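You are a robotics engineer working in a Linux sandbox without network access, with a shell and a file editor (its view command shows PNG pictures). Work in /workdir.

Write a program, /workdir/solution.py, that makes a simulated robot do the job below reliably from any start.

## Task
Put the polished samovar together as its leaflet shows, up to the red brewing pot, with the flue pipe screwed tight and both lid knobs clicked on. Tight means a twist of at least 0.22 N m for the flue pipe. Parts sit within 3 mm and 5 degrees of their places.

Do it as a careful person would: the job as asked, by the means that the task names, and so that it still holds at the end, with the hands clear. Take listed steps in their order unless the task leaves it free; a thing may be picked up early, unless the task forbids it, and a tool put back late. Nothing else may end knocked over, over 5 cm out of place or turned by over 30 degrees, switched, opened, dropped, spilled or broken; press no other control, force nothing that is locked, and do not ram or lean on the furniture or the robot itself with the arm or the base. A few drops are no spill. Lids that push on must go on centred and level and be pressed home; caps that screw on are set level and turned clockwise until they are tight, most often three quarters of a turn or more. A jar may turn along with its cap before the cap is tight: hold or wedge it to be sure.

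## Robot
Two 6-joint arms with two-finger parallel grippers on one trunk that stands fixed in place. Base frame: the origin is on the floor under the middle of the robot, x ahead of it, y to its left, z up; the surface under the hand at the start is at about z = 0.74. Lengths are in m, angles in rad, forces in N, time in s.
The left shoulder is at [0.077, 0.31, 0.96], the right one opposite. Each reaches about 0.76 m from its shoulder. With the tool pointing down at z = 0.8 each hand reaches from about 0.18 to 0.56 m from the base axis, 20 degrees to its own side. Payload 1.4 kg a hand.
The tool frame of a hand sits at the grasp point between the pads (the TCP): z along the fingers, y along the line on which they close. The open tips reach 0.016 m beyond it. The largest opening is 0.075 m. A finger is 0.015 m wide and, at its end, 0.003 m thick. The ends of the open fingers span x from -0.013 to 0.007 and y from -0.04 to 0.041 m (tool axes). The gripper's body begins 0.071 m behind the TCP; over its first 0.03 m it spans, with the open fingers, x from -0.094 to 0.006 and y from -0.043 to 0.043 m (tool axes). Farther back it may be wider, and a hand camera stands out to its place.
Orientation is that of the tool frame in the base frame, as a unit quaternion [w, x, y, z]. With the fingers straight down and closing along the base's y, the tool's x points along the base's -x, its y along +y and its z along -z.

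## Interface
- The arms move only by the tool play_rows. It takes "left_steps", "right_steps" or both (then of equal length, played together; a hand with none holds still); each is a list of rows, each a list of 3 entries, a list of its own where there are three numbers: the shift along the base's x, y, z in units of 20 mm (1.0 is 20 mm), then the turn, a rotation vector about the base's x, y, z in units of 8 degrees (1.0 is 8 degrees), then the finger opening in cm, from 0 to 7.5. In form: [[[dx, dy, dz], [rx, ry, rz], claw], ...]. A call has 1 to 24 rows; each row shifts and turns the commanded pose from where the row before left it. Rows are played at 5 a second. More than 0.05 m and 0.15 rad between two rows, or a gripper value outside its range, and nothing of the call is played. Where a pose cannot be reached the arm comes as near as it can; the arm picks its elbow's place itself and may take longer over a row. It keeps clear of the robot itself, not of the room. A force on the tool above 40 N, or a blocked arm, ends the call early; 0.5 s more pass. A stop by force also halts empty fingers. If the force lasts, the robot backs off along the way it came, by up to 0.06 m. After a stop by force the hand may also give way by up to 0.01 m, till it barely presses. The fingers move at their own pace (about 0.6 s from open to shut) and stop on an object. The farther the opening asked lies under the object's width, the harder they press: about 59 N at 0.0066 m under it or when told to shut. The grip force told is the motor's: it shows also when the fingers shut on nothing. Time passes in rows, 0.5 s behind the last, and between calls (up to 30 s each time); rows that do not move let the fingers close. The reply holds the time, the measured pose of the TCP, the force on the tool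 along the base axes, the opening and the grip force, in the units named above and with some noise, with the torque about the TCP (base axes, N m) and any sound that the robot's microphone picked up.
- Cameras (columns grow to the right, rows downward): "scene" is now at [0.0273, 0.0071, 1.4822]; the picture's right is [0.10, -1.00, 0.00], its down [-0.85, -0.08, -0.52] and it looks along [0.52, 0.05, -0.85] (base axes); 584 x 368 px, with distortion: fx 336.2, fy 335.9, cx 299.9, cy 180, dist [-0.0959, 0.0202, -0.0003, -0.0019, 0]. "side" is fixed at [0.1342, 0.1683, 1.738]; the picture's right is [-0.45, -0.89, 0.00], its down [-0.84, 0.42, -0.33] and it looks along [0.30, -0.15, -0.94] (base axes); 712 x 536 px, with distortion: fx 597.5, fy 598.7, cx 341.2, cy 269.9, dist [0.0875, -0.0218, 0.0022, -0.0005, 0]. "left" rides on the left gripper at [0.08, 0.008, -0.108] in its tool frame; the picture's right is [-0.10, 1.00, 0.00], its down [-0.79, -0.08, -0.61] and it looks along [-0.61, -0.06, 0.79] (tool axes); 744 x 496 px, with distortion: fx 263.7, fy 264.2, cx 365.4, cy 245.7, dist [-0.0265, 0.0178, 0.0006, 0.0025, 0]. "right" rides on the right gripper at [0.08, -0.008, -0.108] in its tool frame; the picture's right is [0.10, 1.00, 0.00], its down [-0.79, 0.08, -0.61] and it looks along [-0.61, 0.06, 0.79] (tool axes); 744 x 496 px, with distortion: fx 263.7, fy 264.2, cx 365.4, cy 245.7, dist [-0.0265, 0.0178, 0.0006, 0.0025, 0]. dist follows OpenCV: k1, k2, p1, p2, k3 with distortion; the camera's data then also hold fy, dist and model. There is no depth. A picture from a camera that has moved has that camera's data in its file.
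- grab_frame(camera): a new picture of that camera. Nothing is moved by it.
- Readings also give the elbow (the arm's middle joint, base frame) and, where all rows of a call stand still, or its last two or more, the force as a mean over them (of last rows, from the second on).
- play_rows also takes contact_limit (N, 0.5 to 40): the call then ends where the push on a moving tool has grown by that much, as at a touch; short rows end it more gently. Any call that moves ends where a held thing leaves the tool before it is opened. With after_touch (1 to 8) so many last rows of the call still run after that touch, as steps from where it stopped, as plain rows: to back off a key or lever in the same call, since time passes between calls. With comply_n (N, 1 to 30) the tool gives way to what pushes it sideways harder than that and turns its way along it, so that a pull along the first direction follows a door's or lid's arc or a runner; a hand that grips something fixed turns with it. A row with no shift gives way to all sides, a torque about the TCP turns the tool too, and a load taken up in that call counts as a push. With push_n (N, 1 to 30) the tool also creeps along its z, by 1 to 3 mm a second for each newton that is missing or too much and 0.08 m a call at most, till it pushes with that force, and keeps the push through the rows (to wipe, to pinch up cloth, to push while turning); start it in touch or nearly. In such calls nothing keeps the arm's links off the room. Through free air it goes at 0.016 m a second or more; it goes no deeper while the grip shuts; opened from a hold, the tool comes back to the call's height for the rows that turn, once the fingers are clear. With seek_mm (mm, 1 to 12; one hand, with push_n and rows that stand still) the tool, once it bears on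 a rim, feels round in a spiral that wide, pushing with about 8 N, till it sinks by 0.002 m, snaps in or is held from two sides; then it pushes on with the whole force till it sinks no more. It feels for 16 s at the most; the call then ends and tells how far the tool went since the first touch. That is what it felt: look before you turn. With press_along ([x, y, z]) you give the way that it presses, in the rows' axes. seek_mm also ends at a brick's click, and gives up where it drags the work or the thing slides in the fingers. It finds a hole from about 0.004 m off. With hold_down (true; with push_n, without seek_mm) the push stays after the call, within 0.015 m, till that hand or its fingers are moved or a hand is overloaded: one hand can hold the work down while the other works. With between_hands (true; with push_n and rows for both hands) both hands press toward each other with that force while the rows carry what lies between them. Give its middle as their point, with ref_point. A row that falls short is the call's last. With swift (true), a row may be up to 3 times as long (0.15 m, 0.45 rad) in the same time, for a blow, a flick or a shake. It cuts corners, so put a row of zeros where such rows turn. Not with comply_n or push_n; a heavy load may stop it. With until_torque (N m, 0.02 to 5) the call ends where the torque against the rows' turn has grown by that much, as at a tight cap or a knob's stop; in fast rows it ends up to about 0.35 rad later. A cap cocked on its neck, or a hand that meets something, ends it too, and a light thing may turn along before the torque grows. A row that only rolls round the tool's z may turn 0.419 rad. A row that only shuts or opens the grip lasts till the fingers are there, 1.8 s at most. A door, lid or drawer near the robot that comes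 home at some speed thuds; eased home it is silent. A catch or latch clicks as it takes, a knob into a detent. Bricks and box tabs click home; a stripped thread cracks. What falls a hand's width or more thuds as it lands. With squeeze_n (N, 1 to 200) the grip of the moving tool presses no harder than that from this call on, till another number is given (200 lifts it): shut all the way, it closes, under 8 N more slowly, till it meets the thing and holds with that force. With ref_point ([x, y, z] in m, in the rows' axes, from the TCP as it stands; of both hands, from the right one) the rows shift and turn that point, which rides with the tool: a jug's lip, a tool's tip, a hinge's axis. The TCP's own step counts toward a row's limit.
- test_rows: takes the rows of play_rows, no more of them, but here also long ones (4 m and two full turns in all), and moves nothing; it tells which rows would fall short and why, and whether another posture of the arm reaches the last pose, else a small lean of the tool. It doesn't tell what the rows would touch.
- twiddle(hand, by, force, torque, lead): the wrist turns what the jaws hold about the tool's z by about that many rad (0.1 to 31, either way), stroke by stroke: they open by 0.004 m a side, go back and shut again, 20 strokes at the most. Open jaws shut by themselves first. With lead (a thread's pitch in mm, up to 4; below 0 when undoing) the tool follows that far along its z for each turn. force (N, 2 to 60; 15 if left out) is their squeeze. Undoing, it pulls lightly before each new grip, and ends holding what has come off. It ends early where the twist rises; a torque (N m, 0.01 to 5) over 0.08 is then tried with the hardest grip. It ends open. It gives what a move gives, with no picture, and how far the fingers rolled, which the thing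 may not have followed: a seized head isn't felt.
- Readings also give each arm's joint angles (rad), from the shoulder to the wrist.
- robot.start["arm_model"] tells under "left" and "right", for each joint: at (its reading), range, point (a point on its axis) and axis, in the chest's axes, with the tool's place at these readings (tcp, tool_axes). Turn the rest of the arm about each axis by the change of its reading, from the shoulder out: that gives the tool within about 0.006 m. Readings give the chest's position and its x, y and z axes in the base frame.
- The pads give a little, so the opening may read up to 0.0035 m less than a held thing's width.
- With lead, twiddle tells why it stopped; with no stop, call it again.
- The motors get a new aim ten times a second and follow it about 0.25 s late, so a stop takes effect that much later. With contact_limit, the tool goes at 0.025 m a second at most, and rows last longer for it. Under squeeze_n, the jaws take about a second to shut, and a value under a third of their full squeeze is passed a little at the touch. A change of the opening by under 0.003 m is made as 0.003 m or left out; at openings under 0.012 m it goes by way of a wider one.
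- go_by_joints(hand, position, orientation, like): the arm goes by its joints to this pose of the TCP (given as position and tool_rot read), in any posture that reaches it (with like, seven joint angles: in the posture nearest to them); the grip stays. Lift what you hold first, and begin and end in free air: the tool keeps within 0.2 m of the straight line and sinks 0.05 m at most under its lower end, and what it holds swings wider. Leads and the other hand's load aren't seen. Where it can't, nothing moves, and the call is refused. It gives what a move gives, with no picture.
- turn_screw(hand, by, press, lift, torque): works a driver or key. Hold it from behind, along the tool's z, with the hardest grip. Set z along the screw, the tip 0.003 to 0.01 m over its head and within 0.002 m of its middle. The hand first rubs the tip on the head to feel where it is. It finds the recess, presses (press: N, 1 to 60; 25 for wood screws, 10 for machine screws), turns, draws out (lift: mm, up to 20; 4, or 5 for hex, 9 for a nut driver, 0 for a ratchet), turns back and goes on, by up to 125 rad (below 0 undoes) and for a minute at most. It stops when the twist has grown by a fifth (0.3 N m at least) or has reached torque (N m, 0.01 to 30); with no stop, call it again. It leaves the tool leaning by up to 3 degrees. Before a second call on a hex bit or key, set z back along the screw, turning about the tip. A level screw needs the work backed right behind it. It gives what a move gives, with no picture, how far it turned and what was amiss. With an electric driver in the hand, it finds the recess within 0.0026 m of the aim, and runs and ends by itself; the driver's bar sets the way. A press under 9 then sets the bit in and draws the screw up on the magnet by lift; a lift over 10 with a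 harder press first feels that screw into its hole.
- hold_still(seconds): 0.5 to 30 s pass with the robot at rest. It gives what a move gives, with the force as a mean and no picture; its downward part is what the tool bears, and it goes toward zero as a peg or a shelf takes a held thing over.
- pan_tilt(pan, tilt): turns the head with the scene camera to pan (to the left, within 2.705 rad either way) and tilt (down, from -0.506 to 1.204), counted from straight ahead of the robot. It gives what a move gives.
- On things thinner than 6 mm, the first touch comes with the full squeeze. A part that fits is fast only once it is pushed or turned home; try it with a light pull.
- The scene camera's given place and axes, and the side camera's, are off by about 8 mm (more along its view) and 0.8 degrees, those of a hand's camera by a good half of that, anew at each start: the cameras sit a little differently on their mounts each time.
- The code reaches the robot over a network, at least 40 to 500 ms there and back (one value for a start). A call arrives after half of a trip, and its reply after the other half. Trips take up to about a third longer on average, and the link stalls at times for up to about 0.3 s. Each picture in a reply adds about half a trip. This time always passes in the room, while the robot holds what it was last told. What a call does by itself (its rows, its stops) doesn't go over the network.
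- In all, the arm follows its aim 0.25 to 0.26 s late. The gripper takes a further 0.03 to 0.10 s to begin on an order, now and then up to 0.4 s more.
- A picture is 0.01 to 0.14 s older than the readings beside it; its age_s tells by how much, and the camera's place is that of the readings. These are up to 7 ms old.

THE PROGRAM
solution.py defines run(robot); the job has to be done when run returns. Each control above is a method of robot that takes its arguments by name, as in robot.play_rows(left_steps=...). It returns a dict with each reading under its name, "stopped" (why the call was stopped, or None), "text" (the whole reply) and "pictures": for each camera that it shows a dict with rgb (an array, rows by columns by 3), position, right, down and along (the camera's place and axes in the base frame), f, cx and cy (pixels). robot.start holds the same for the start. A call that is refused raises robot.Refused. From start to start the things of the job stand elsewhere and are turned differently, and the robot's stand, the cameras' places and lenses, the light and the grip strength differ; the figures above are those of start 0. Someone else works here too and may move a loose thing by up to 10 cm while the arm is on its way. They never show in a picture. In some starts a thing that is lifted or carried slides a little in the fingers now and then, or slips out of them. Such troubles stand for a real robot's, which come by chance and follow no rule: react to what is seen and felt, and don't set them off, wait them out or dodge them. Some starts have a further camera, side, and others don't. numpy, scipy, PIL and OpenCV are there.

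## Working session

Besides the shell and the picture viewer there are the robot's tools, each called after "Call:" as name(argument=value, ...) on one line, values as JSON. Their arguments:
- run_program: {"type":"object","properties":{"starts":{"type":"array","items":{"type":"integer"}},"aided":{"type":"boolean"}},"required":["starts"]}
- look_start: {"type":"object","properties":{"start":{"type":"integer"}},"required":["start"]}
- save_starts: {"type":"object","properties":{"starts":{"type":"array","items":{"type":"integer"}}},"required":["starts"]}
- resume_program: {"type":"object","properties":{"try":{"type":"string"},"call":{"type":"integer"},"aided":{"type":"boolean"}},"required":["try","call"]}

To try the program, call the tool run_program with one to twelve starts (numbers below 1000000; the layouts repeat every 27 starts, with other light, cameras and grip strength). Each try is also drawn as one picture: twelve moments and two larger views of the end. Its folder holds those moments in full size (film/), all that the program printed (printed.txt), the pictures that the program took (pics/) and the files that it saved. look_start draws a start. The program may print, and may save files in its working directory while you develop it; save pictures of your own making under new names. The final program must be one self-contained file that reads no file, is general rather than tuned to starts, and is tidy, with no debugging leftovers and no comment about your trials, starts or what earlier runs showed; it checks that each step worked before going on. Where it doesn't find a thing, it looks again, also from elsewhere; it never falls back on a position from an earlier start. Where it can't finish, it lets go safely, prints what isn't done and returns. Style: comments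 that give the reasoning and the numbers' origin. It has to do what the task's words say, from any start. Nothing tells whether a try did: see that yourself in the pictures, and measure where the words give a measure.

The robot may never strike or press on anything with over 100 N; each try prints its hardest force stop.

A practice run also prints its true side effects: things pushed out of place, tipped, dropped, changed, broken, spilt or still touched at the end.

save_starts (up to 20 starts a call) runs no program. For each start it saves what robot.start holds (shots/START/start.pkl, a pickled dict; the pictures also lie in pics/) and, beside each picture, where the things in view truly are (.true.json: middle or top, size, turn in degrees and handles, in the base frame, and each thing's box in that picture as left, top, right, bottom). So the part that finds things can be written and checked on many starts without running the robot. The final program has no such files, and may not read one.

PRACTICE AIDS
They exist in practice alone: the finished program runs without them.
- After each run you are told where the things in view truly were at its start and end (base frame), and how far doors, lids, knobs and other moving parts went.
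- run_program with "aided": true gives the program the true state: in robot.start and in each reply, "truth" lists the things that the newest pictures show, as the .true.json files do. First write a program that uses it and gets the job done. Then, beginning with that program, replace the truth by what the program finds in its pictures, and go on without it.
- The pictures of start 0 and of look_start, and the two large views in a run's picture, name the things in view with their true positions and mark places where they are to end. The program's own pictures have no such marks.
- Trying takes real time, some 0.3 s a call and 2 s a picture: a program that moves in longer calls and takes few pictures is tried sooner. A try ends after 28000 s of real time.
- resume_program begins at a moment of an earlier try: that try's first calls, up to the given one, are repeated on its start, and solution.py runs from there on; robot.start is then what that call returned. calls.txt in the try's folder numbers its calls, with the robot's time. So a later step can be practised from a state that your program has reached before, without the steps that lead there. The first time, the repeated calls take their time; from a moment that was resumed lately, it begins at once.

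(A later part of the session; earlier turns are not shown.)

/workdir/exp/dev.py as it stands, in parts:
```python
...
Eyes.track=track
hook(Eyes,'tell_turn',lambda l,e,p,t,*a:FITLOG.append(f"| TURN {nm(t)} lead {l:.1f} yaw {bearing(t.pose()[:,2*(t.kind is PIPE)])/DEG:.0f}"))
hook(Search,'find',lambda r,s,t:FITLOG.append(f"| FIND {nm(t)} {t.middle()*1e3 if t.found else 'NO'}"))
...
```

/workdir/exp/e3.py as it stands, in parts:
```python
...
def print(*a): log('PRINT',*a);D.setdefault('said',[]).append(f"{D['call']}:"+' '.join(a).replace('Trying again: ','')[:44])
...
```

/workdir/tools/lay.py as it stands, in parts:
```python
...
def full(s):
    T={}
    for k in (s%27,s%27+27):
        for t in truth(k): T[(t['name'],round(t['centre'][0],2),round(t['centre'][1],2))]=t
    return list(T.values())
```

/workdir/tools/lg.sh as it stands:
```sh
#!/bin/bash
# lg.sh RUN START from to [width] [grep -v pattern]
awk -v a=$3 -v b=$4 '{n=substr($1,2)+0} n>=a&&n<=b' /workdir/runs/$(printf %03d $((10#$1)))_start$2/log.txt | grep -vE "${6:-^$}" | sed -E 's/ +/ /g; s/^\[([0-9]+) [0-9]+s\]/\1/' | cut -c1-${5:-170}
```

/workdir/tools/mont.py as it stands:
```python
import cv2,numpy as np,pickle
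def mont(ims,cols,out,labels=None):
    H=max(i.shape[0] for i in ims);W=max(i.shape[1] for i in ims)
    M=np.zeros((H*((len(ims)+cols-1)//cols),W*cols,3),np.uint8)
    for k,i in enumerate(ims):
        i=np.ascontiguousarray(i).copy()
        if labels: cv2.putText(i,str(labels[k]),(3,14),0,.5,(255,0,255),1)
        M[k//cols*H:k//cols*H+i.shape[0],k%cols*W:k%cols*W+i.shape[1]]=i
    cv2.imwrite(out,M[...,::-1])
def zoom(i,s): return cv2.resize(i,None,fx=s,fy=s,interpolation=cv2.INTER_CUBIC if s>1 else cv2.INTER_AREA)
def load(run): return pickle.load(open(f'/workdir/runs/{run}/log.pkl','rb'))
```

Call:
run_program(starts=[0,1,9,10,13,19,21,23,25,26,34,35], aided=true)

```text
start 0: the program ran to its end; ended at 1307 s after 705 calls; force stops 0; side effects: none; picture: runs/026_start0/film.png
truly, at the start (base frame, m): samovar foot middle [0.468, 0.079, 0.776], turned -87.0 degrees; vent ring middle [0.314, 0.321, 0.752], turned -174.0 degrees; samovar urn middle [0.468, 0.327, 0.796], turned 89.0 degrees; tap key middle [0.534, -0.236, 0.767], turned -174.0 degrees; samovar handle middle [0.614, -0.128, 0.757], turned -82.0 degrees; samovar handle middle [0.622, -0.187, 0.757], turned -82.0 degrees; samovar lid middle [0.477, -0.068, 0.753], turned -88.0 degrees; samovar crown middle [0.341, 0.108, 0.754], turned 119.0 degrees; red brewing pot middle [0.349, -0.198, 0.769], turned -78.0 degrees; brewing pot lid middle [0.443, -0.225, 0.754], turned -106.0 degrees; flue pipe middle [0.618, 0.058, 0.757], turned -62.0 degrees; lid knob middle [0.603, 0.169, 0.749], turned 15.0 degrees; lid knob middle [0.476, 0.206, 0.749], turned -122.0 degrees; large gear middle [0.365, 0.705, 0.764], turned -90.0 degrees; gear cover middle [0.475, 0.67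, 0.754], turned -90.0 degrees; paddle beater middle [0.605, 0.6, 0.809], turned -90.0 degrees
truly, at the end (base frame, m): samovar foot middle [0.345, 0.033, 0.776], turned -106.0 degrees; vent ring middle [0.344, 0.034, 0.782], turned 172.0 degrees; samovar urn middle [0.324, 0.013, 0.843], turned -44.0 degrees; tap key middle [0.283, -0.027, 0.841], turned 136.0 degrees; samovar handle middle [0.401, -0.023, 0.877], turned -45.0 degrees; samovar handle middle [0.285, 0.09, 0.877], turned -44.0 degrees; samovar lid middle [0.344, 0.034, 0.906], turned -44.0 degrees; samovar crown middle [0.345, 0.033, 0.933], turned 91.0 degrees; red brewing pot middle [0.345, 0.034, 0.97], turned -45.0 degrees; brewing pot lid middle [0.346, 0.034, 1.006], turned -91.0 degrees; flue pipe middle [0.345, 0.033, 0.866], turned -99.0 degrees; lid knob middle [0.376, 0.004, 0.916], turned -15.0 degrees; lid knob middle [0.313, 0.064, 0.916], turned -165.0 degrees; large gear middle [0.365, 0.705, 0.764], turned -90.0 degrees; gear cover middle [0.475, 0.67, 0.754], turned -90.0 degrees
CHECK key:2.9mm,0d,t0 cpu 78 ['514:the lid knob has been moved']

start 1: the program ran to its end; ended at 1063 s after 707 calls; force stops 0; side effects: none; picture: runs/026_start1/film.png
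truly, at the start (base frame, m): samovar foot middle [0.461, 0.005, 0.776], turned -21.0 degrees; vent ring middle [0.341, 0.15, 0.752], turned 63.0 degrees; samovar urn middle [0.334, 0.301, 0.796], turned -93.0 degrees; tap key middle [0.357, -0.394, 0.767], turned 20.0 degrees; samovar handle middle [0.533, -0.199, 0.757], turned -92.0 degrees; samovar handle middle [0.531, -0.259, 0.757], turned -92.0 degrees; samovar lid middle [0.365, -0.159, 0.753], turned -92.0 degrees; samovar crown middle [0.231, -0.134, 0.754], turned -60.0 degrees; red brewing pot middle [0.285, -0.331, 0.769], turned -87.0 degrees; brewing pot lid middle [0.446, -0.343, 0.754], turned 114.0 degrees; flue pipe middle [0.283, 0.024, 0.757], turned -166.0 degrees; lid knob middle [0.464, 0.161, 0.749], turned 129.0 degrees; lid knob middle [0.444, -0.285, 0.749], turned -92.0 degrees; polishing holder middle [0.533, -0.199, 0.753], turned -92.0 degrees
truly, at the end (base frame, m): samovar foot middle [0.335, 0.024, 0.776], turned -46.0 degrees; vent ring middle [0.335, 0.024, 0.782], turned 76.0 degrees; samovar urn middle [0.314, 0.005, 0.843], turned -46.0 degrees; tap key middle [0.272, -0.035, 0.841], turned 133.0 degrees; samovar handle middle [0.39, -0.034, 0.877], turned -46.0 degrees; samovar handle middle [0.278, 0.083, 0.877], turned -46.0 degrees; samovar lid middle [0.334, 0.025, 0.906], turned -46.0 degrees; samovar crown middle [0.335, 0.024, 0.933], turned 103.0 degrees; red brewing pot middle [0.336, 0.023, 0.97], turned -46.0 degrees; brewing pot lid middle [0.336, 0.024, 1.006], turned 172.0 degrees; flue pipe middle [0.335, 0.024, 0.866], turned 121.0 degrees; lid knob middle [0.304, 0.057, 0.916], turned 98.0 degrees; lid knob middle [0.365, -0.007, 0.916], turned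 -94.0 degrees; large gear middle [0.265, 0.605, 0.764], turned -90.0 degrees; gear cover middle [0.375, 0.57, 0.754], turned -90.0 degrees; paddle beater middle [0.505, 0.58, 0.809], turned -90.0 degrees
OK 1.4 cpu 82 ['19:the foot is not where it should be']

start 9: the program ran to its end; ended at 1072 s after 799 calls; force stops 0; side effects: none; picture: runs/026_start9/film.png
truly, at the start (base frame, m): samovar foot middle [0.474, 0.072, 0.776], turned -106.0 degrees; vent ring middle [0.334, 0.075, 0.752], turned 43.0 degrees; samovar urn middle [0.461, 0.378, 0.796], turned 165.0 degrees; tap key middle [0.602, -0.265, 0.767], turned -17.0 degrees; samovar handle middle [0.65, -0.122, 0.757], turned -70.0 degrees; samovar handle middle [0.671, -0.178, 0.757], turned -70.0 degrees; samovar lid middle [0.482, -0.094, 0.753], turned -77.0 degrees; samovar crown middle [0.338, -0.078, 0.754], turned 152.0 degrees; red brewing pot middle [0.388, -0.282, 0.769], turned -107.0 degrees; brewing pot lid middle [0.495, -0.33, 0.754], turned 50.0 degrees; flue pipe middle [0.633, 0.113, 0.757], turned 48.0 degrees; lid knob middle [0.375, -0.168, 0.749], turned -143.0 degrees; lid knob middle [0.486, 0.207, 0.749], turned -22.0 degrees; polishing holder middle [0.65, -0.121, 0.753], turned -70.0 degrees
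truly, at the end (base frame, m): samovar foot middle [0.343, 0.026, 0.776], turned -110.0 degrees; vent ring middle [0.343, 0.025, 0.782], turned 40.0 degrees; samovar urn middle [0.321, 0.006, 0.843], turned -48.0 degrees; tap key middle [0.278, -0.032, 0.841], turned 132.0 degrees; samovar handle middle [0.397, -0.034, 0.877], turned -48.0 degrees; samovar handle middle [0.288, 0.086, 0.877], turned -48.0 degrees; samovar lid middle [0.344, 0.026, 0.906], turned -47.0 degrees; samovar crown middle [0.343, 0.025, 0.933], turned 149.0 degrees; red brewing pot middle [0.342, 0.025, 0.97], turned -48.0 degrees; brewing pot lid middle [0.343, 0.025, 1.006], turned 92.0 degrees; flue pipe middle [0.343, 0.026, 0.866], turned -26.0 degrees; lid knob middle [0.373, -0.007, 0.916], turned -57.0 degrees; lid knob middle [0.314, 0.058, 0.916], turned -56.0 degrees; large gear middle [0.365, 0.655, 0.764], turned -90.0 degrees; gear cover middle [0.475, 0.62, 0.754], turned -90.0 degrees
OK 1.4 cpu 84 []

start 10: the program ran to its end; ended at 1183 s after 786 calls; force stops 0; side effects: none; picture: runs/026_start10/film.png
truly, at the start (base frame, m): samovar foot middle [0.588, 0.143, 0.776], turned -67.0 degrees; vent ring middle [0.366, 0.234, 0.752], turned -14.0 degrees; samovar urn middle [0.446, 0.464, 0.796], turned 159.0 degrees; tap key middle [0.525, -0.148, 0.767], turned -155.0 degrees; samovar handle middle [0.659, -0.078, 0.757], turned -88.0 degrees; samovar handle middle [0.661, -0.138, 0.757], turned -88.0 degrees; samovar lid middle [0.49, -0.023, 0.753], turned -91.0 degrees; samovar crown middle [0.316, -0.026, 0.754], turned -10.0 degrees; red brewing pot middle [0.363, -0.157, 0.769], turned -1.0 degrees; brewing pot lid middle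 [0.434, 0.097, 0.754], turned -92.0 degrees; flue pipe middle [0.622, 0.33, 0.757], turned -83.0 degrees; lid knob middle [0.337, 0.082, 0.749], turned -89.0 degrees; lid knob middle [0.436, 0.21, 0.749], turned 21.0 degrees
truly, at the end (base frame, m): samovar foot middle [0.35, 0.034, 0.776], turned -103.0 degrees; vent ring middle [0.349, 0.034, 0.782], turned -42.0 degrees; samovar urn middle [0.33, 0.013, 0.843], turned -43.0 degrees; tap key middle [0.291, -0.029, 0.841], turned -43.0 degrees; samovar handle middle [0.409, -0.021, 0.877], turned -43.0 degrees; samovar handle middle [0.291, 0.09, 0.877], turned -43.0 degrees; samovar lid middle [0.35, 0.033, 0.906], turned -43.0 degrees; samovar crown middle [0.35, 0.034, 0.933], turned 36.0 degrees; red brewing pot middle [0.35, 0.034, 0.97], turned -43.0 degrees; brewing pot lid middle [0.351, 0.033, 1.006], turned -149.0 degrees; flue pipe middle [0.35, 0.034, 0.866], turned -132.0 degrees; lid knob middle [0.383, 0.004, 0.916], turned -88.0 degrees; lid knob middle [0.318, 0.063, 0.916], turned -7.0 degrees; large gear middle [0.365, 0.755, 0.764], turned -90.0 degrees
OK 1.4 cpu 86 ['20:the flue pipe is not where it should be']

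start 13: the program ran to its end; ended at 1042 s after 738 calls; force stops 0; side effects: none; picture: runs/026_start13/film.png
truly, at the start (base frame, m): samovar foot middle [0.455, 0.041, 0.776], turned -31.0 degrees; vent ring middle [0.334, 0.179, 0.752], turned -144.0 degrees; samovar urn middle [0.524, 0.298, 0.796], turned -60.0 degrees; tap key middle [0.656, -0.108, 0.767], turned 102.0 degrees; samovar handle middle [0.577, -0.226, 0.757], turned -86.0 degrees; samovar handle middle [0.581, -0.286, 0.757], turned -86.0 degrees; samovar lid middle [0.413, -0.167, 0.753], turned -103.0 degrees; samovar crown middle [0.364, -0.35, 0.754], turned -13.0 degrees; red brewing pot middle [0.589, -0.382, 0.769], turned -7.0 degrees; brewing pot lid middle [0.62, -0.048, 0.754], turned -85.0 degrees; flue pipe middle [0.619, 0.063, 0.757], turned -19.0 degrees; lid knob middle [0.309, -0.206, 0.749], turned 11.0 degrees; lid knob middle [0.34, 0.07, 0.749], turned 147.0 degrees; polishing holder middle [0.576, -0.225, 0.753], turned -86.0 degrees
truly, at the end (base frame, m): samovar foot middle [0.347, 0.03, 0.776], turned -45.0 degrees; vent ring middle [0.347, 0.03, 0.782], turned -159.0 degrees; samovar urn middle [0.326, 0.009, 0.843], turned -45.0 degrees; tap key middle [0.286, -0.032, 0.841], turned 135.0 degrees; samovar handle middle [0.405, -0.027, 0.877], turned -45.0 degrees; samovar handle middle [0.29, 0.086, 0.877], turned -45.0 degrees; samovar lid middle [0.348, 0.03, 0.906], turned -44.0 degrees; samovar crown middle [0.348, 0.029, 0.933], turned 107.0 degrees; red brewing pot middle [0.347, 0.029, 0.97], turned -44.0 degrees; brewing pot lid middle [0.348, 0.03, 1.006], turned -70.0 degrees; flue pipe middle [0.347, 0.03, 0.866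], turned -30.0 degrees; lid knob middle [0.379, -0.001, 0.916], turned 28.0 degrees; lid knob middle [0.316, 0.06, 0.916], turned 131.0 degrees; large gear middle [0.365, 0.605, 0.764], turned -90.0 degrees; gear cover middle [0.475, 0.57, 0.754], turned -90.0 degrees
OK 1.4 cpu 82 ['651:stopped in row 4 (right hand): the held thin']

start 19: the program ran to its end; ended at 1235 s after 770 calls; force stops 0; side effects: none; picture: runs/026_start19/film.png
truly, at the start (base frame, m): samovar foot middle [0.497, 0.113, 0.776], turned -86.0 degrees; vent ring middle [0.336, 0.121, 0.752], turned -171.0 degrees; samovar urn middle [0.501, 0.344, 0.796], turned 5.0 degrees; tap key middle [0.598, 0.011, 0.767], turned -88.0 degrees; samovar handle middle [0.629, -0.119, 0.757], turned -93.0 degrees; samovar handle middle [0.626, -0.178, 0.757], turned -93.0 degrees; samovar lid middle [0.495, -0.073, 0.753], turned -92.0 degrees; samovar crown middle [0.341, -0.076, 0.754], turned 130.0 degrees; red brewing pot middle [0.372, -0.206, 0.769], turned 83.0 degrees; brewing pot lid middle [0.489, -0.247, 0.754], turned -83.0 degrees; flue pipe middle [0.614, 0.125, 0.757], turned 94.0 degrees; lid knob middle [0.371, 0.043, 0.749], turned 177.0 degrees; lid knob middle [0.664, 0.054, 0.749], turned 59.0 degrees; polishing holder middle [0.629, -0.118, 0.753], turned -93.0 degrees
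truly, at the end (base frame, m): samovar foot middle [0.342, 0.016, 0.776], turned -101.0 degrees; vent ring middle [0.341, 0.017, 0.782], turned -167.0 degrees; samovar urn middle [0.322, -0.005, 0.843], turned -42.0 degrees; tap key middle [0.284, -0.048, 0.841], turned -41.0 degrees; samovar handle middle [0.401, -0.038, 0.877], turned -42.0 degrees; samovar handle middle [0.281, 0.071, 0.877], turned -42.0 degrees; samovar lid middle [0.342, 0.015, 0.906], turned -39.0 degrees; samovar crown middle [0.342, 0.016, 0.933], turned 161.0 degrees; red brewing pot middle [0.342, 0.016, 0.97], turned -42.0 degrees; brewing pot lid middle [0.342, 0.016, 1.006], turned -35.0 degrees; flue pipe middle [0.342, 0.016, 0.866], turned 138.0 degrees; lid knob middle [0.307, 0.043, 0.916], turned -177.0 degrees; lid knob middle [0.376, -0.012, 0.916], turned 34.0 degrees; large gear middle [0.365, 0.705, 0.764], turned -90.0 degrees; gear cover middle [0.475, 0.67, 0.754], turned -90.0 degrees
CHECK knob:3.4mm,0d,t0 cpu 86 ['30:the flue pipe is not where it should be', '646:the crown has been moved']

start 21: the program ran to its end; ended at 1118 s after 736 calls; force stops 0; side effects: none; picture: runs/026_start21/film.png
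truly, at the start (base frame, m): samovar foot middle [0.524, 0.014, 0.776], turned -19.0 degrees; vent ring middle [0.339, 0.033, 0.752], turned 152.0 degrees; samovar urn middle [0.486, 0.205, 0.796], turned -90.0 degrees; tap key middle [0.713, -0.37, 0.767], turned 103.0 degrees; samovar handle middle [0.642, -0.206, 0.757], turned -85.0 degrees; samovar handle middle [0.647, -0.266, 0.757], turned -85.0 degrees; samovar lid middle [0.481, -0.192, 0.753], turned -103.0 degrees; samovar crown middle [0.36, -0.173, 0.754], turned 3.0 degrees; red brewing pot middle [0.329, -0.343, 0.769], turned 108.0 degrees; brewing pot lid middle [0.437, -0.387, 0.754], turned 101.0 degrees; flue pipe middle [0.601, 0.197, 0.757], turned 74.0 degrees; lid knob middle [0.336, -0.242, 0.749], turned -133.0 degrees; lid knob middle [0.416, 0.073, 0.749], turned -169.0 degrees; polishing holder middle [0.642, -0.205, 0.753], turned -85.0 degrees
truly, at the end (base frame, m): samovar foot middle [0.347, 0.032, 0.776], turned -43.0 degrees; vent ring middle [0.346, 0.033, 0.782], turned 95.0 degrees; samovar urn middle [0.326, 0.012, 0.843], turned -43.0 degrees; tap key middle [0.287, -0.03, 0.841], turned 136.0 degrees; samovar handle middle [0.406, -0.022, 0.877], turned -43.0 degrees; samovar handle middle [0.286, 0.089, 0.877], turned -43.0 degrees; samovar lid middle [0.346, 0.032, 0.906], turned -43.0 degrees; samovar crown middle [0.346, 0.032, 0.933], turned 65.0 degrees; red brewing pot middle [0.346, 0.032, 0.97], turned -43.0 degrees; brewing pot lid middle [0.346, 0.031, 1.006], turned 163.0 degrees; flue pipe middle [0.347, 0.032, 0.866], turned 133.0 degrees; lid knob middle [0.378, 0.003, 0.916], turned -116.0 degrees; lid knob middle [0.314, 0.062, 0.916], turned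 150.0 degrees; large gear middle [0.365, 0.605, 0.764], turned -90.0 degrees; gear cover middle [0.475, 0.57, 0.754], turned -90.0 degrees
OK 2.5 cpu 85 []

start 23: the program ran to its end; ended at 1033 s after 734 calls; force stops 0; side effects: none; picture: runs/026_start23/film.png
truly, at the start (base frame, m): samovar foot middle [0.47, 0.116, 0.776], turned -78.0 degrees; vent ring middle [0.552, 0.384, 0.752], turned -116.0 degrees; samovar urn middle [0.352, 0.34, 0.796], turned -155.0 degrees; tap key middle [0.601, -0.253, 0.767], turned -152.0 degrees; samovar handle middle [0.555, -0.119, 0.757], turned -90.0 degrees; samovar handle middle [0.555, -0.179, 0.757], turned -90.0 degrees; samovar lid middle [0.438, -0.036, 0.753], turned -93.0 degrees; samovar crown middle [0.313, 0.107, 0.754], turned 179.0 degrees; red brewing pot middle [0.312, -0.216, 0.769], turned -12.0 degrees; brewing pot lid middle [0.723, -0.139, 0.754], turned -179.0 degrees; flue pipe middle [0.605, 0.172, 0.757], turned -81.0 degrees; lid knob middle [0.555, 0.28, 0.749], turned -35.0 degrees; lid knob middle [0.297, 0.18, 0.749], turned 43.0 degrees; polishing holder middle [0.555, -0.118, 0.753], turned -90.0 degrees
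truly, at the end (base frame, m): samovar foot middle [0.326, -0.004, 0.776], turned -99.0 degrees; vent ring middle [0.325, -0.003, 0.782], turned -158.0 degrees; samovar urn middle [0.306, -0.025, 0.843], turned -42.0 degrees; tap key middle [0.268, -0.067, 0.841], turned -43.0 degrees; samovar handle middle [0.385, -0.057, 0.877], turned -42.0 degrees; samovar handle middle [0.264, 0.052, 0.877], turned -42.0 degrees; samovar lid middle [0.325, -0.004, 0.906], turned -42.0 degrees; samovar crown middle [0.325, -0.004, 0.933], turned -133.0 degrees; red brewing pot middle [0.325, -0.003, 0.97], turned -43.0 degrees; brewing pot lid middle [0.723, -0.139, 0.754], turned -179.0 degrees; flue pipe middle [0.326, -0.004, 0.866], turned 138.0 degrees; lid knob middle [0.358, -0.033, 0.916], turned -77.0 degrees; lid knob middle [0.292, 0.025, 0.916], turned 31.0 degrees; large gear middle [0.315, 0.705, 0.764], turned -90.0 degrees; gear cover middle [0.425, 0.67, 0.754], turned -90.0 degrees
CHECK handle:2.5mm,0d,t6 cap:489.2mm,0d,t0 cpu 80 ['639:the crown has been moved', '714:no hand can get at the brewing pot lid', '718:no hand can get at the brewing pot lid', '720:no hand can get at the brewing pot lid', '722:no hand can get at the brewing pot lid', '724:no hand can get at the brewing pot lid']

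start 25: the program ran to its end; ended at 1130 s after 796 calls; force stops 0; side effects: none; picture: runs/026_start25/film.png
truly, at the start (base frame, m): samovar foot middle [0.492, 0.136, 0.776], turned -89.0 degrees; vent ring middle [0.337, 0.347, 0.752], turned 113.0 degrees; samovar urn middle [0.509, 0.339, 0.796], turned 12.0 degrees; tap key middle [0.658, 0.281, 0.767], turned 127.0 degrees; samovar handle middle [0.619, -0.08, 0.757], turned -101.0 degrees; samovar handle middle [0.607, -0.139, 0.757], turned -101.0 degrees; samovar lid middle [0.454, -0.003, 0.753], turned -91.0 degrees; samovar crown middle [0.337, 0.053, 0.754], turned -76.0 degrees; red brewing pot middle [0.394, -0.16, 0.769], turned -107.0 degrees; brewing pot lid middle [0.638, 0.169, 0.754], turned 134.0 degrees; flue pipe middle [0.297, 0.252, 0.757], turned -11.0 degrees; lid knob middle [0.388, 0.189, 0.749], turned 63.0 degrees; lid knob middle [0.316, 0.165, 0.749], turned 98.0 degrees; polishing holder middle [0.619, -0.08, 0.753], turned -101.0 degrees
truly, at the end (base frame, m): samovar foot middle [0.348, 0.025, 0.776], turned -102.0 degrees; vent ring middle [0.348, 0.025, 0.782], turned 131.0 degrees; samovar urn middle [0.328, 0.004, 0.843], turned -42.0 degrees; tap key middle [0.291, -0.039, 0.841], turned -41.0 degrees; samovar handle middle [0.408, -0.027, 0.877], turned -42.0 degrees; samovar handle middle [0.287, 0.08, 0.877], turned -42.0 degrees; samovar lid middle [0.348, 0.025, 0.906], turned -42.0 degrees; samovar crown middle [0.347, 0.026, 0.933], turned -72.0 degrees; red brewing pot middle [0.347, 0.026, 0.97], turned -41.0 degrees; brewing pot lid middle [0.348, 0.025, 1.006], turned 108.0 degrees; flue pipe middle [0.348, 0.025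, 0.866], turned 36.0 degrees; lid knob middle [0.381, -0.005, 0.916], turned 35.0 degrees; lid knob middle [0.315, 0.054, 0.916], turned 71.0 degrees; large gear middle [0.365, 0.755, 0.764], turned -90.0 degrees
OK 2.2 cpu 79 []

start 26: the program ran to its end; ended at 1514 s after 896 calls; force stops 0; side effects: none; picture: runs/026_start26/film.png
truly, at the start (base frame, m): samovar foot middle [0.452, -0.064, 0.776], turned 95.0 degrees; vent ring middle [0.307, 0.092, 0.752], turned -17.0 degrees; samovar urn middle [0.519, 0.235, 0.796], turned 164.0 degrees; tap key middle [0.626, 0.088, 0.767], turned -87.0 degrees; samovar handle middle [0.574, -0.3, 0.757], turned -79.0 degrees; samovar handle middle [0.586, -0.359, 0.757], turned -79.0 degrees; samovar lid middle [0.442, -0.226, 0.753], turned -87.0 degrees; samovar crown middle [0.408, 0.066, 0.754], turned -149.0 degrees; red brewing pot middle [0.3, -0.227, 0.769], turned 175.0 degrees; brewing pot lid middle [0.31, 0.019, 0.754], turned 2.0 degrees; flue pipe middle [0.575, 0.006, 0.757], turned 99.0 degrees; lid knob middle [0.606, -0.117, 0.749], turned 148.0 degrees; lid knob middle [0.261, 0.154, 0.749], turned -114.0 degrees; polishing holder middle [0.574, -0.299, 0.753], turned -79.0 degrees
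truly, at the end (base frame, m): samovar foot middle [0.316, 0.013, 0.776], turned 140.0 degrees; vent ring middle [0.316, 0.014, 0.782], turned -15.0 degrees; samovar urn middle [0.296, -0.007, 0.843], turned -42.0 degrees; tap key middle [0.258, -0.049, 0.841], turned 138.0 degrees; samovar handle middle [0.376, -0.039, 0.877], turned -42.0 degrees; samovar handle middle [0.256, 0.07, 0.877], turned -42.0 degrees; samovar lid middle [0.316, 0.013, 0.906], turned -42.0 degrees; samovar crown middle [0.317, 0.013, 0.933], turned -103.0 degrees; red brewing pot middle [0.317, 0.014, 0.97], turned -42.0 degrees; brewing pot lid middle [0.318, 0.012, 1.006], turned -27.0 degrees; flue pipe middle [0.316, 0.013, 0.866], turned 93.0 degrees; lid knob middle [0.349, -0.016, 0.916], turned -118.0 degrees; lid knob middle [0.283, 0.043, 0.916], turned -65.0 degrees; large gear middle [0.315, 0.555, 0.764], turned -90.0 degrees; gear cover middle [0.425, 0.52, 0.754], turned -90.0 degrees
CHECK handle:2.8mm,0d,t15 cpu 91 ['27:the urn is not where it should be']

start 34: the program ran to its end; ended at 1364 s after 890 calls; force stops 0; side effects: none; picture: runs/026_start34/film.png
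truly, at the start (base frame, m): samovar foot middle [0.498, 0.124, 0.776], turned 86.0 degrees; vent ring middle [0.583, 0.382, 0.752], turned 4.0 degrees; samovar urn middle [0.424, 0.389, 0.796], turned -9.0 degrees; tap key middle [0.296, 0.202, 0.767], turned 127.0 degrees; samovar handle middle [0.579, -0.059, 0.757], turned -92.0 degrees; samovar handle middle [0.577, -0.119, 0.757], turned -92.0 degrees; samovar lid middle [0.44, -0.015, 0.753], turned -90.0 degrees; samovar crown middle [0.321, 0.029, 0.754], turned -126.0 degrees; red brewing pot middle [0.394, -0.137, 0.769], turned 0.0 degrees; brewing pot lid middle [0.283, -0.228, 0.754], turned 140.0 degrees; flue pipe middle [0.61, 0.29, 0.757], turned 74.0 degrees; lid knob middle [0.359, 0.115, 0.749], turned 24.0 degrees; lid knob middle [0.323, -0.044, 0.749], turned -18.0 degrees; polishing holder middle [0.579, -0.059, 0.753], turned -92.0 degrees
truly, at the end (base frame, m): samovar foot middle [0.332, 0.07, 0.776], turned 78.0 degrees; vent ring middle [0.333, 0.07, 0.782], turned -83.0 degrees; samovar urn middle [0.314, 0.048, 0.843], turned -42.0 degrees; tap key middle [0.275, 0.005, 0.841], turned -42.0 degrees; samovar handle middle [0.393, 0.016, 0.877], turned -42.0 degrees; samovar handle middle [0.272, 0.123, 0.877], turned -42.0 degrees; samovar lid middle [0.333, 0.07, 0.906], turned 138.0 degrees; samovar crown middle [0.333, 0.07, 0.933], turned -123.0 degrees; red brewing pot middle [0.333, 0.069, 0.97], turned -43.0 degrees; brewing pot lid middle [0.333, 0.068, 1.006], turned 157.0 degrees; flue pipe middle [0.332, 0.07, 0.866], turned -100.0 degrees; lid knob middle [0.3, 0.099, 0.916], turned 27.0 degrees; lid knob middle [0.365, 0.04, 0.916], turned 1.0 degrees; large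 gear middle [0.315, 0.755, 0.764], turned -90.0 degrees; gear cover middle [0.425, 0.72, 0.754], turned -90.0 degrees
OK 2.2 cpu 105 ['199:the vent ring does not sit right']

start 35: the program ran to its end; ended at 533 s after 362 calls; force stops 0; side effects: sv handle1 is still touched; picture: runs/026_start35/film.png
truly, at the start (base frame, m): samovar foot middle [0.487, 0.033, 0.776], turned -98.0 degrees; vent ring middle [0.321, 0.168, 0.752], turned -15.0 degrees; samovar urn middle [0.513, 0.348, 0.796], turned 21.0 degrees; tap key middle [0.511, -0.319, 0.767], turned -130.0 degrees; samovar handle middle [0.591, -0.179, 0.757], turned -66.0 degrees; samovar handle middle [0.615, -0.234, 0.757], turned -66.0 degrees; samovar lid middle [0.44, -0.115, 0.753], turned -90.0 degrees; samovar crown middle [0.302, -0.162, 0.754], turned -135.0 degrees; red brewing pot middle [0.297, -0.299, 0.769], turned 170.0 degrees; brewing pot lid middle [0.442, -0.279, 0.754], turned 53.0 degrees; flue pipe middle [0.321, 0.307, 0.757], turned -67.0 degrees; lid knob middle [0.556, 0.192, 0.749], turned -125.0 degrees; lid knob middle [0.466, 0.158, 0.749], turned -24.0 degrees; large gear middle [0.315, 0.655, 0.764], turned -90.0 degrees; gear cover middle [0.425, 0.62, 0.754], turned -90.0 degrees; paddle beater middle [0.555, 0.55, 0.809], turned -90.0 degrees
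truly, at the end (base frame, m): samovar foot middle [0.341, 0.024, 0.776], turned -101.0 degrees; vent ring middle [0.341, 0.024, 0.782], turned -26.0 degrees; samovar urn middle [0.322, 0.003, 0.843], turned -41.0 degrees; tap key middle [0.511, -0.319, 0.767], turned -130.0 degrees; samovar handle middle [0.402, -0.028, 0.887], turned -40.0 degrees; samovar handle middle [0.615, -0.234, 0.757], turned -66.0 degrees; samovar lid middle [0.44, -0.115, 0.753], turned -90.0 degrees; samovar crown middle [0.302, -0.162, 0.754], turned -135.0 degrees; red brewing pot middle [0.297, -0.299, 0.769], turned 170.0 degrees; brewing pot lid middle [0.442, -0.279, 0.754], turned 53.0 degrees; flue pipe middle [0.341, 0.024, 0.866], turned -101.0 degrees; lid knob middle [0.556, 0.192, 0.749], turned -125.0 degrees; lid knob middle [0.466, 0.158, 0.749], turned -24.0 degrees; polishing holder middle [0.59, -0.179, 0.753], turned -66.0 degrees; samovar leaflet middle [0.789, 0.021, 0.873], turned -95.0 degrees; paddle beater middle [0.555, 0.55, 0.809], turned -90.0 degrees
at.on), seat.entry, seat.proud)
    ~~~~~~~~~~^^^^^^^^^^^^^^^^^^^^^^^^^^^^^^^^^^^^^^^^^^^^^^^^^^^^^^^^^^^^^^^^^^^^^^^^^^^^^^^^^^^^^^^^
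  File "solution.py", line 2036, in lower
    self.eyes.tell_turn(pictures, under, spins(85, 6, first=-42), to_beat=2.5)
    ~~~~~~~~~~~~~~~~~~~^^^^^^^^^^^^^^^^^^^^^^^^^^^^^^^^^^^^^^^^^^^^^^^^^^^^^^^
  File "solution.py", line 2542, in g
    if after: after(r,*a,**k)
              ~~~~~^^^^^^^^^^
TypeError: <lambda>() got an unexpected keyword argument 'to_beat'
```

```bash
cd /workdir; for d in runs/02[156]_*; do echo -n "$(basename $d | cut -c10-): "; grep "END handle" $d/log.txt | awk '{printf "%s ",$NF}'; echo -n " | "; done; echo; grep -n "def handle_shape" -A5 src/d_shapes.py; grep -n "def urn_shape" -A16 src/d_shapes.py; grep END runs/026_start0/log.txt | cut -c12-; tools/lg.sh 026 35 330 362 260
```

```text
0: 25 11  | 10: 28 28  | 11: 45 13  | 12: 17 1  | 13: 14 14  | 14: 15 15  | 2: 18 15  | 4: 15 15  | 5: 23 15  | 6: 15 15  | 7: 15 1  | 8: 25 15  | 15: 15 45  | 16: 27 15  | 17: 15 15  | 18: 20 15  | 19: 27 27  | 20: 45 15  | 21: 14 14  | 22: 15 15  | 23: 14 14  | 24: 15 4  | 25: 14 14  | 3: 45 15  | 0: 26 15  | 1: 15 15  | 10: 15 13  | 13: 15 15  | 19: 15 15  | 21: 45 15  | 23: 26 6  | 25: 15 3  | 26: 15 15  | 34: 15 15  | 35:  | 9: 24 11  | 
44:def handle_shape():
45-    """Unlike the others it lies along z, with its middle at 0."""
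46-    half = [(8.5, 7.1), (7.9, 13), (5.7, 18.2)]
47-    return Shape(Lathe(BLACK, [(0, -27, BRASS), (2.8, -27, BRASS), (2.8, -18.2), *((r, -z) for r, z in half[::-1]),
48-                               *half, (2.8, 18.2, BRASS), (2.8, 27, BRASS), (0, 27)]))
49-
25:def urn_shape():
26-    outside = [(6, 7), (28.5, 7), (29.5, 0), (33, 0), (33, 7.6), (48.4, 12.9), (54.7, 21.6), (58.5, 39.7),
27-               (58.5, 100.8), (59.2, 101), (59.2, 109), (60, 110), (60, 112)]
28-    inside = [(r, z, TIN) for r, z in ((56.4, 112), (56.2, 42), (51, 25), (44, 16), (30, 11))] + [(6, 11, BLACK)]
29-    hook = ([(53.5, 71.8), (77.4, 81.5), (77.4, 97.8), (53.5, 97.8)],
30-            list(itertools.product((77.4, 84.7), (81.5, 87))), list(itertools.product((84.7, 91), (81.5, 97.8))))
31-    hooks = [Hull(BRASS, [(sx * x, sy * y, z) for x, z in piece for y in (19.7, 22.3)])
32-             for piece in hook for sx in (-1, 1) for sy in (-1, 1)]
33-    barrel = [(0, 21.8), (7.4, 21.8), (9.4, 23.8), (9.4, 46.2), (6.3, 46.2), (5.8, 44.7), (5.8, 25), (0, 25)]
34-    spout = [(0, -93, 33.5, 3.6), (0, -102.5, 33.5, 3.6), (0, -108.4, 28.6, 3.6), (0, -111.2, 17.3, 3.6)]
35-    return Shape(Lathe(BRASS, outside + inside), *hooks, Lathe(BRASS, barrel, (0, -86, 0)),
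36-                 rod(BRASS, (0, -56, 33.5), (0, -79, 33.5), 5.1), *tube(BRASS, spout))
37-
38-
39-def pipe_shape():
40-    return Shape(Lathe(STEEL, [(0, 20, BLACK), (5, 20, BLACK), (5, 0), (17, 0), (17, 134), (16, 136),
41-                               (14.4, 136, BLACK), (14.4, 30, BLACK), (0, 30)]))
 END ring [-1.4  0.   0. ] yaw 0 tilt 0
 END urn [-1.2 -0.3  0. ] yaw 0 tilt 0
 END pipe [0. 0. 0.] yaw 0 tilt 0
 END key [-2.9 -0.2  0. ] yaw 0 tilt 0
 END handle [-1.8 -1.4  0. ] yaw 0 tilt 26
 END handle [-1.8 -0.7  0. ] yaw 0 tilt 15
 END lid [-1.4  0.   0. ] yaw 0 tilt 0
 END knob [-1.6  0.7  0. ] yaw 0 tilt 0
 END knob [-0.6  0.1  0. ] yaw 0 tilt 0
 END crown [0. 0. 0.] yaw 0 tilt 0
 END pot [-0.7  0.7  0. ] yaw -1 tilt 0
 END cap [0.  1.4 0. ] yaw 0 tilt 0
 END foot [0. 0. 0.] yaw -2 tilt 0
330 glide r err [-1. -0. -1.4] z 786.4 [-4.9, -0.2, 0.0] L
331 look r hold72 lid81 | handle q65 d0.2,0.1 [ 592.4 -174.9 756.8] t89.5 true [ 591. -179.] [747. 767.] t14 y-66.0
332 glide r err [-1.4 -0.8 -0.6] z 766.9 [-3.9, -1.5, 2.8] L
333 glide r err [-1.9 -0.8 -0.8] z 766.7 [-2.8, 0.0, 0.6] L
334 glide r err [ 0.1 -0.6 -1.2] z 766.2 [-2.1, -0.9, 0.1] L
337 opening 7.0 width 15.5 60.1
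338 glide r err [-0.7 -0.4 -3.7] z 793.1 [-0.2, -0.2, -2.6] 
339 look r hold72 lid80 | handle q70 d1.2,0.2 [ 591.5 -174.8 791.7] t88.9 true [ 591. -179.] [781. 802.] t14 y-66.0
339 way r 1 [ 0.6 0.4 1.7 0.6 -0.4 -0.1]
340 VIEW handle left d 0.31 el 36 apart [96] cpu 0.6
340 way l 1 [-0.4 0.4 1.3 1.2 -0. 0. ]
343 look rl pipe62 foot78 pipe67 foot73 | urn q68 d0.3,0.0 [341.2 28.1 787.2] t0.1 true [322. 3.] [787. 899.] t0 y-41.0 | handle q74 d0.7,0.2 [405.4 -23.9 909.2] t90.7 true [405. -28.] [897. 921.] t29 y-41.0
344 glide r err [-1.1 -1.1 -2.7] z 890.5 [-3.9, -3.0, 0.0] L
345 glide r err [-1.1 -0.7 -0.3] z 892.9 [-0.3, 0.4, -1.0] L
346 glide r err [-0.6 -0.4 -1.1] z 892.1 [-4.3, -1.6, -0.8] L
347 glide r err [-0.3 -0.7 -0.3] z 892.8 [0.2, 0.4, -1.8] L
349 look rl pipe68 foot74 pipe68 foot74 | urn q65 d0.3,0.3 [341.5 28.2 787.3] t0.1 true [322. 3.] [787. 899.] t0 y-41.0 | handle q75 d0.0,0.1 [402.5 -24.6 892.9] t89.8 true [402. -29.] [881. 904.] t29 y-41.0
350 glide r err [1.7 1.4 3. ] z 888.9 [0.3, 0.0, 1.1] 
351 glide r err [1.7 1.4 5.6] z 887.5 [2.4, -0.1, 4.7] 
352 bear 3 z 887.3 [-0.9, -0.1, 3.1]
354 look rl pipe69 foot71 pipe67 foot74 | urn q65 d0.2,0.4 [341.4 28.4 787.3] t0.1 true [322. 3.] [787. 899.] t0 y-41.0 | handle q73 d0.3,0.2 [404.5 -22.5 888.9] t90.5 true [404. -27.] [876. 901.] t29 y-40.0
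355 glide r err [ 0.5 -0.4 -0.1] z 893.1 [1.6, 0.8, -2.0] L
357 look rl pipe67 foot74 pipe69 foot74 | urn q65 d0.1,0.1 [341.5 28.2 787.3] t0.1 true [322. 3.] [787. 899.] t0 y-41.0 | handle q75 d0.2,0.1 [402.2 -24.2 891.3] t89.6 true [401. -28.] [879. 902.] t29 y-41.0
358 glide r err [1.9 1.6 3.6] z 887.9 [-0.9, -0.7, 3.3] 
359 glide r err [2.6 1.5 6.2] z 887.1 [0.2, -1.1, 3.7] 
360 bear 3 z 886.1 [-0.6, 0.7, 0.5]
362 look rl pipe68 foot73 pipe67 foot74 | urn q64 d0.5,0.1 [342.1 27.8 787.3] t0.1 true [322. 3.] [787. 899.] t0 y-41.0 | handle q74 d0.1,0.1 [403.7 -24.5 887.8] t90.0 true [402. -28.] [875. 899.] t29 y-40.0
362 Traceback (most recent call last):
```

```bash
cd /workdir && python - <<'E'
import sys;sys.path.insert(0,'tools');import lay
print([[u['tilt'] for u in lay.full(n) if u['name']=='samovar handle'] for n in range(40)])
print([u for u in lay.full(0) if u['name']=='samovar handle'][0])
E
for s in 1 9 21 23; do grep -o "^[^]]*] look.*handle q.*" runs/026_start$s/log.txt | awk '{printf "%s:%s ",$1,$(NF-1)}'; echo; done
```

```text
[[14, 14], [14, 14], [14, 14], [14, 14], [14, 14], [14, 14], [14, 14], [14, 14], [14, 14], [14, 14], [14, 14], [14, 14], [14, 14], [14, 14], [14, 14], [14, 14], [14, 14], [14, 14], [14, 14], [14, 14], [14, 14], [14, 14], [14, 14], [14, 14], [14, 14], [14, 14], [14, 14], [14, 14], [14, 14], [14, 14], [14, 14], [14, 14], [14, 14], [14, 14], [14, 14], [14, 14], [14, 14], [14, 14], [14, 14], [14, 14]]
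{'name': 'samovar handle', 'centre': [0.614, -0.128, 0.757], 'size': [0.017, 0.054, 0.017], 'yaw': -82.0, 'tilt': 14, 'foot_top_z': [0.747, 0.767], 'box': [81, 317, 104, 335]}
[374:t14 [380:t13 [384:t28 [389:t28 [394:t28 [403:t15 [409:t15 [415:t15 [420:t1 [427:t1 [435:t15 
[9:t14 [431:t14 [438:t14 [442:t28 [449:t29 [452:t29 [457:t29 [463:t29 [468:t29 [476:t25 [483:t15 [489:t15 [494:t1 [499:t1 [504:t3 [512:t3 
[403:t14 [410:t14 [414:t28 [419:t29 [428:t45 [435:t15 [441:t15 [446:t1 [450:t1 [456:t1 [464:t15 
[418:t14 [421:t14 [431:t13 [435:t28 [441:t29 [449:t27 [455:t15 [461:t14 [467:t1 [472:t1 [480:t5 
```

```bash
cd /workdir && export OMP_NUM_THREADS=1 && sed -i "s/lambda l,e,p,t,\*a:FITLOG/lambda l,e,p,t,*a,**k:FITLOG/" exp/dev.py && python tools/snap.py "26.35:349:handle 26.35:362:handle" ; for d in runs/02[56]_*; do echo -n "$(basename $d | cut -c10-): "; awk '/MOVE/{k=$4} /bear 3/{n[k]++} /MOVE/{m[k]++} END{for(k in n) if(n[k]>m[k]) printf "%s+%d ",k,n[k]-m[k]}' $d/log.txt; echo -n "| "; done
```

```text
15: | 16: | 17: pipe+1 | 18: | 19: handle+44 | 20: | 21: | 22: | 23: | 24: | 25: | 3: | 0: | 1: | 10: handle+1 | 13: | 19: handle+1 | 21: | 23: | 25: pipe+1 | 26: key+1 knob+1 | 34: key+1 knob+1 | 35: pipe+1 handle+1 | 9: handle+1 | 
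```

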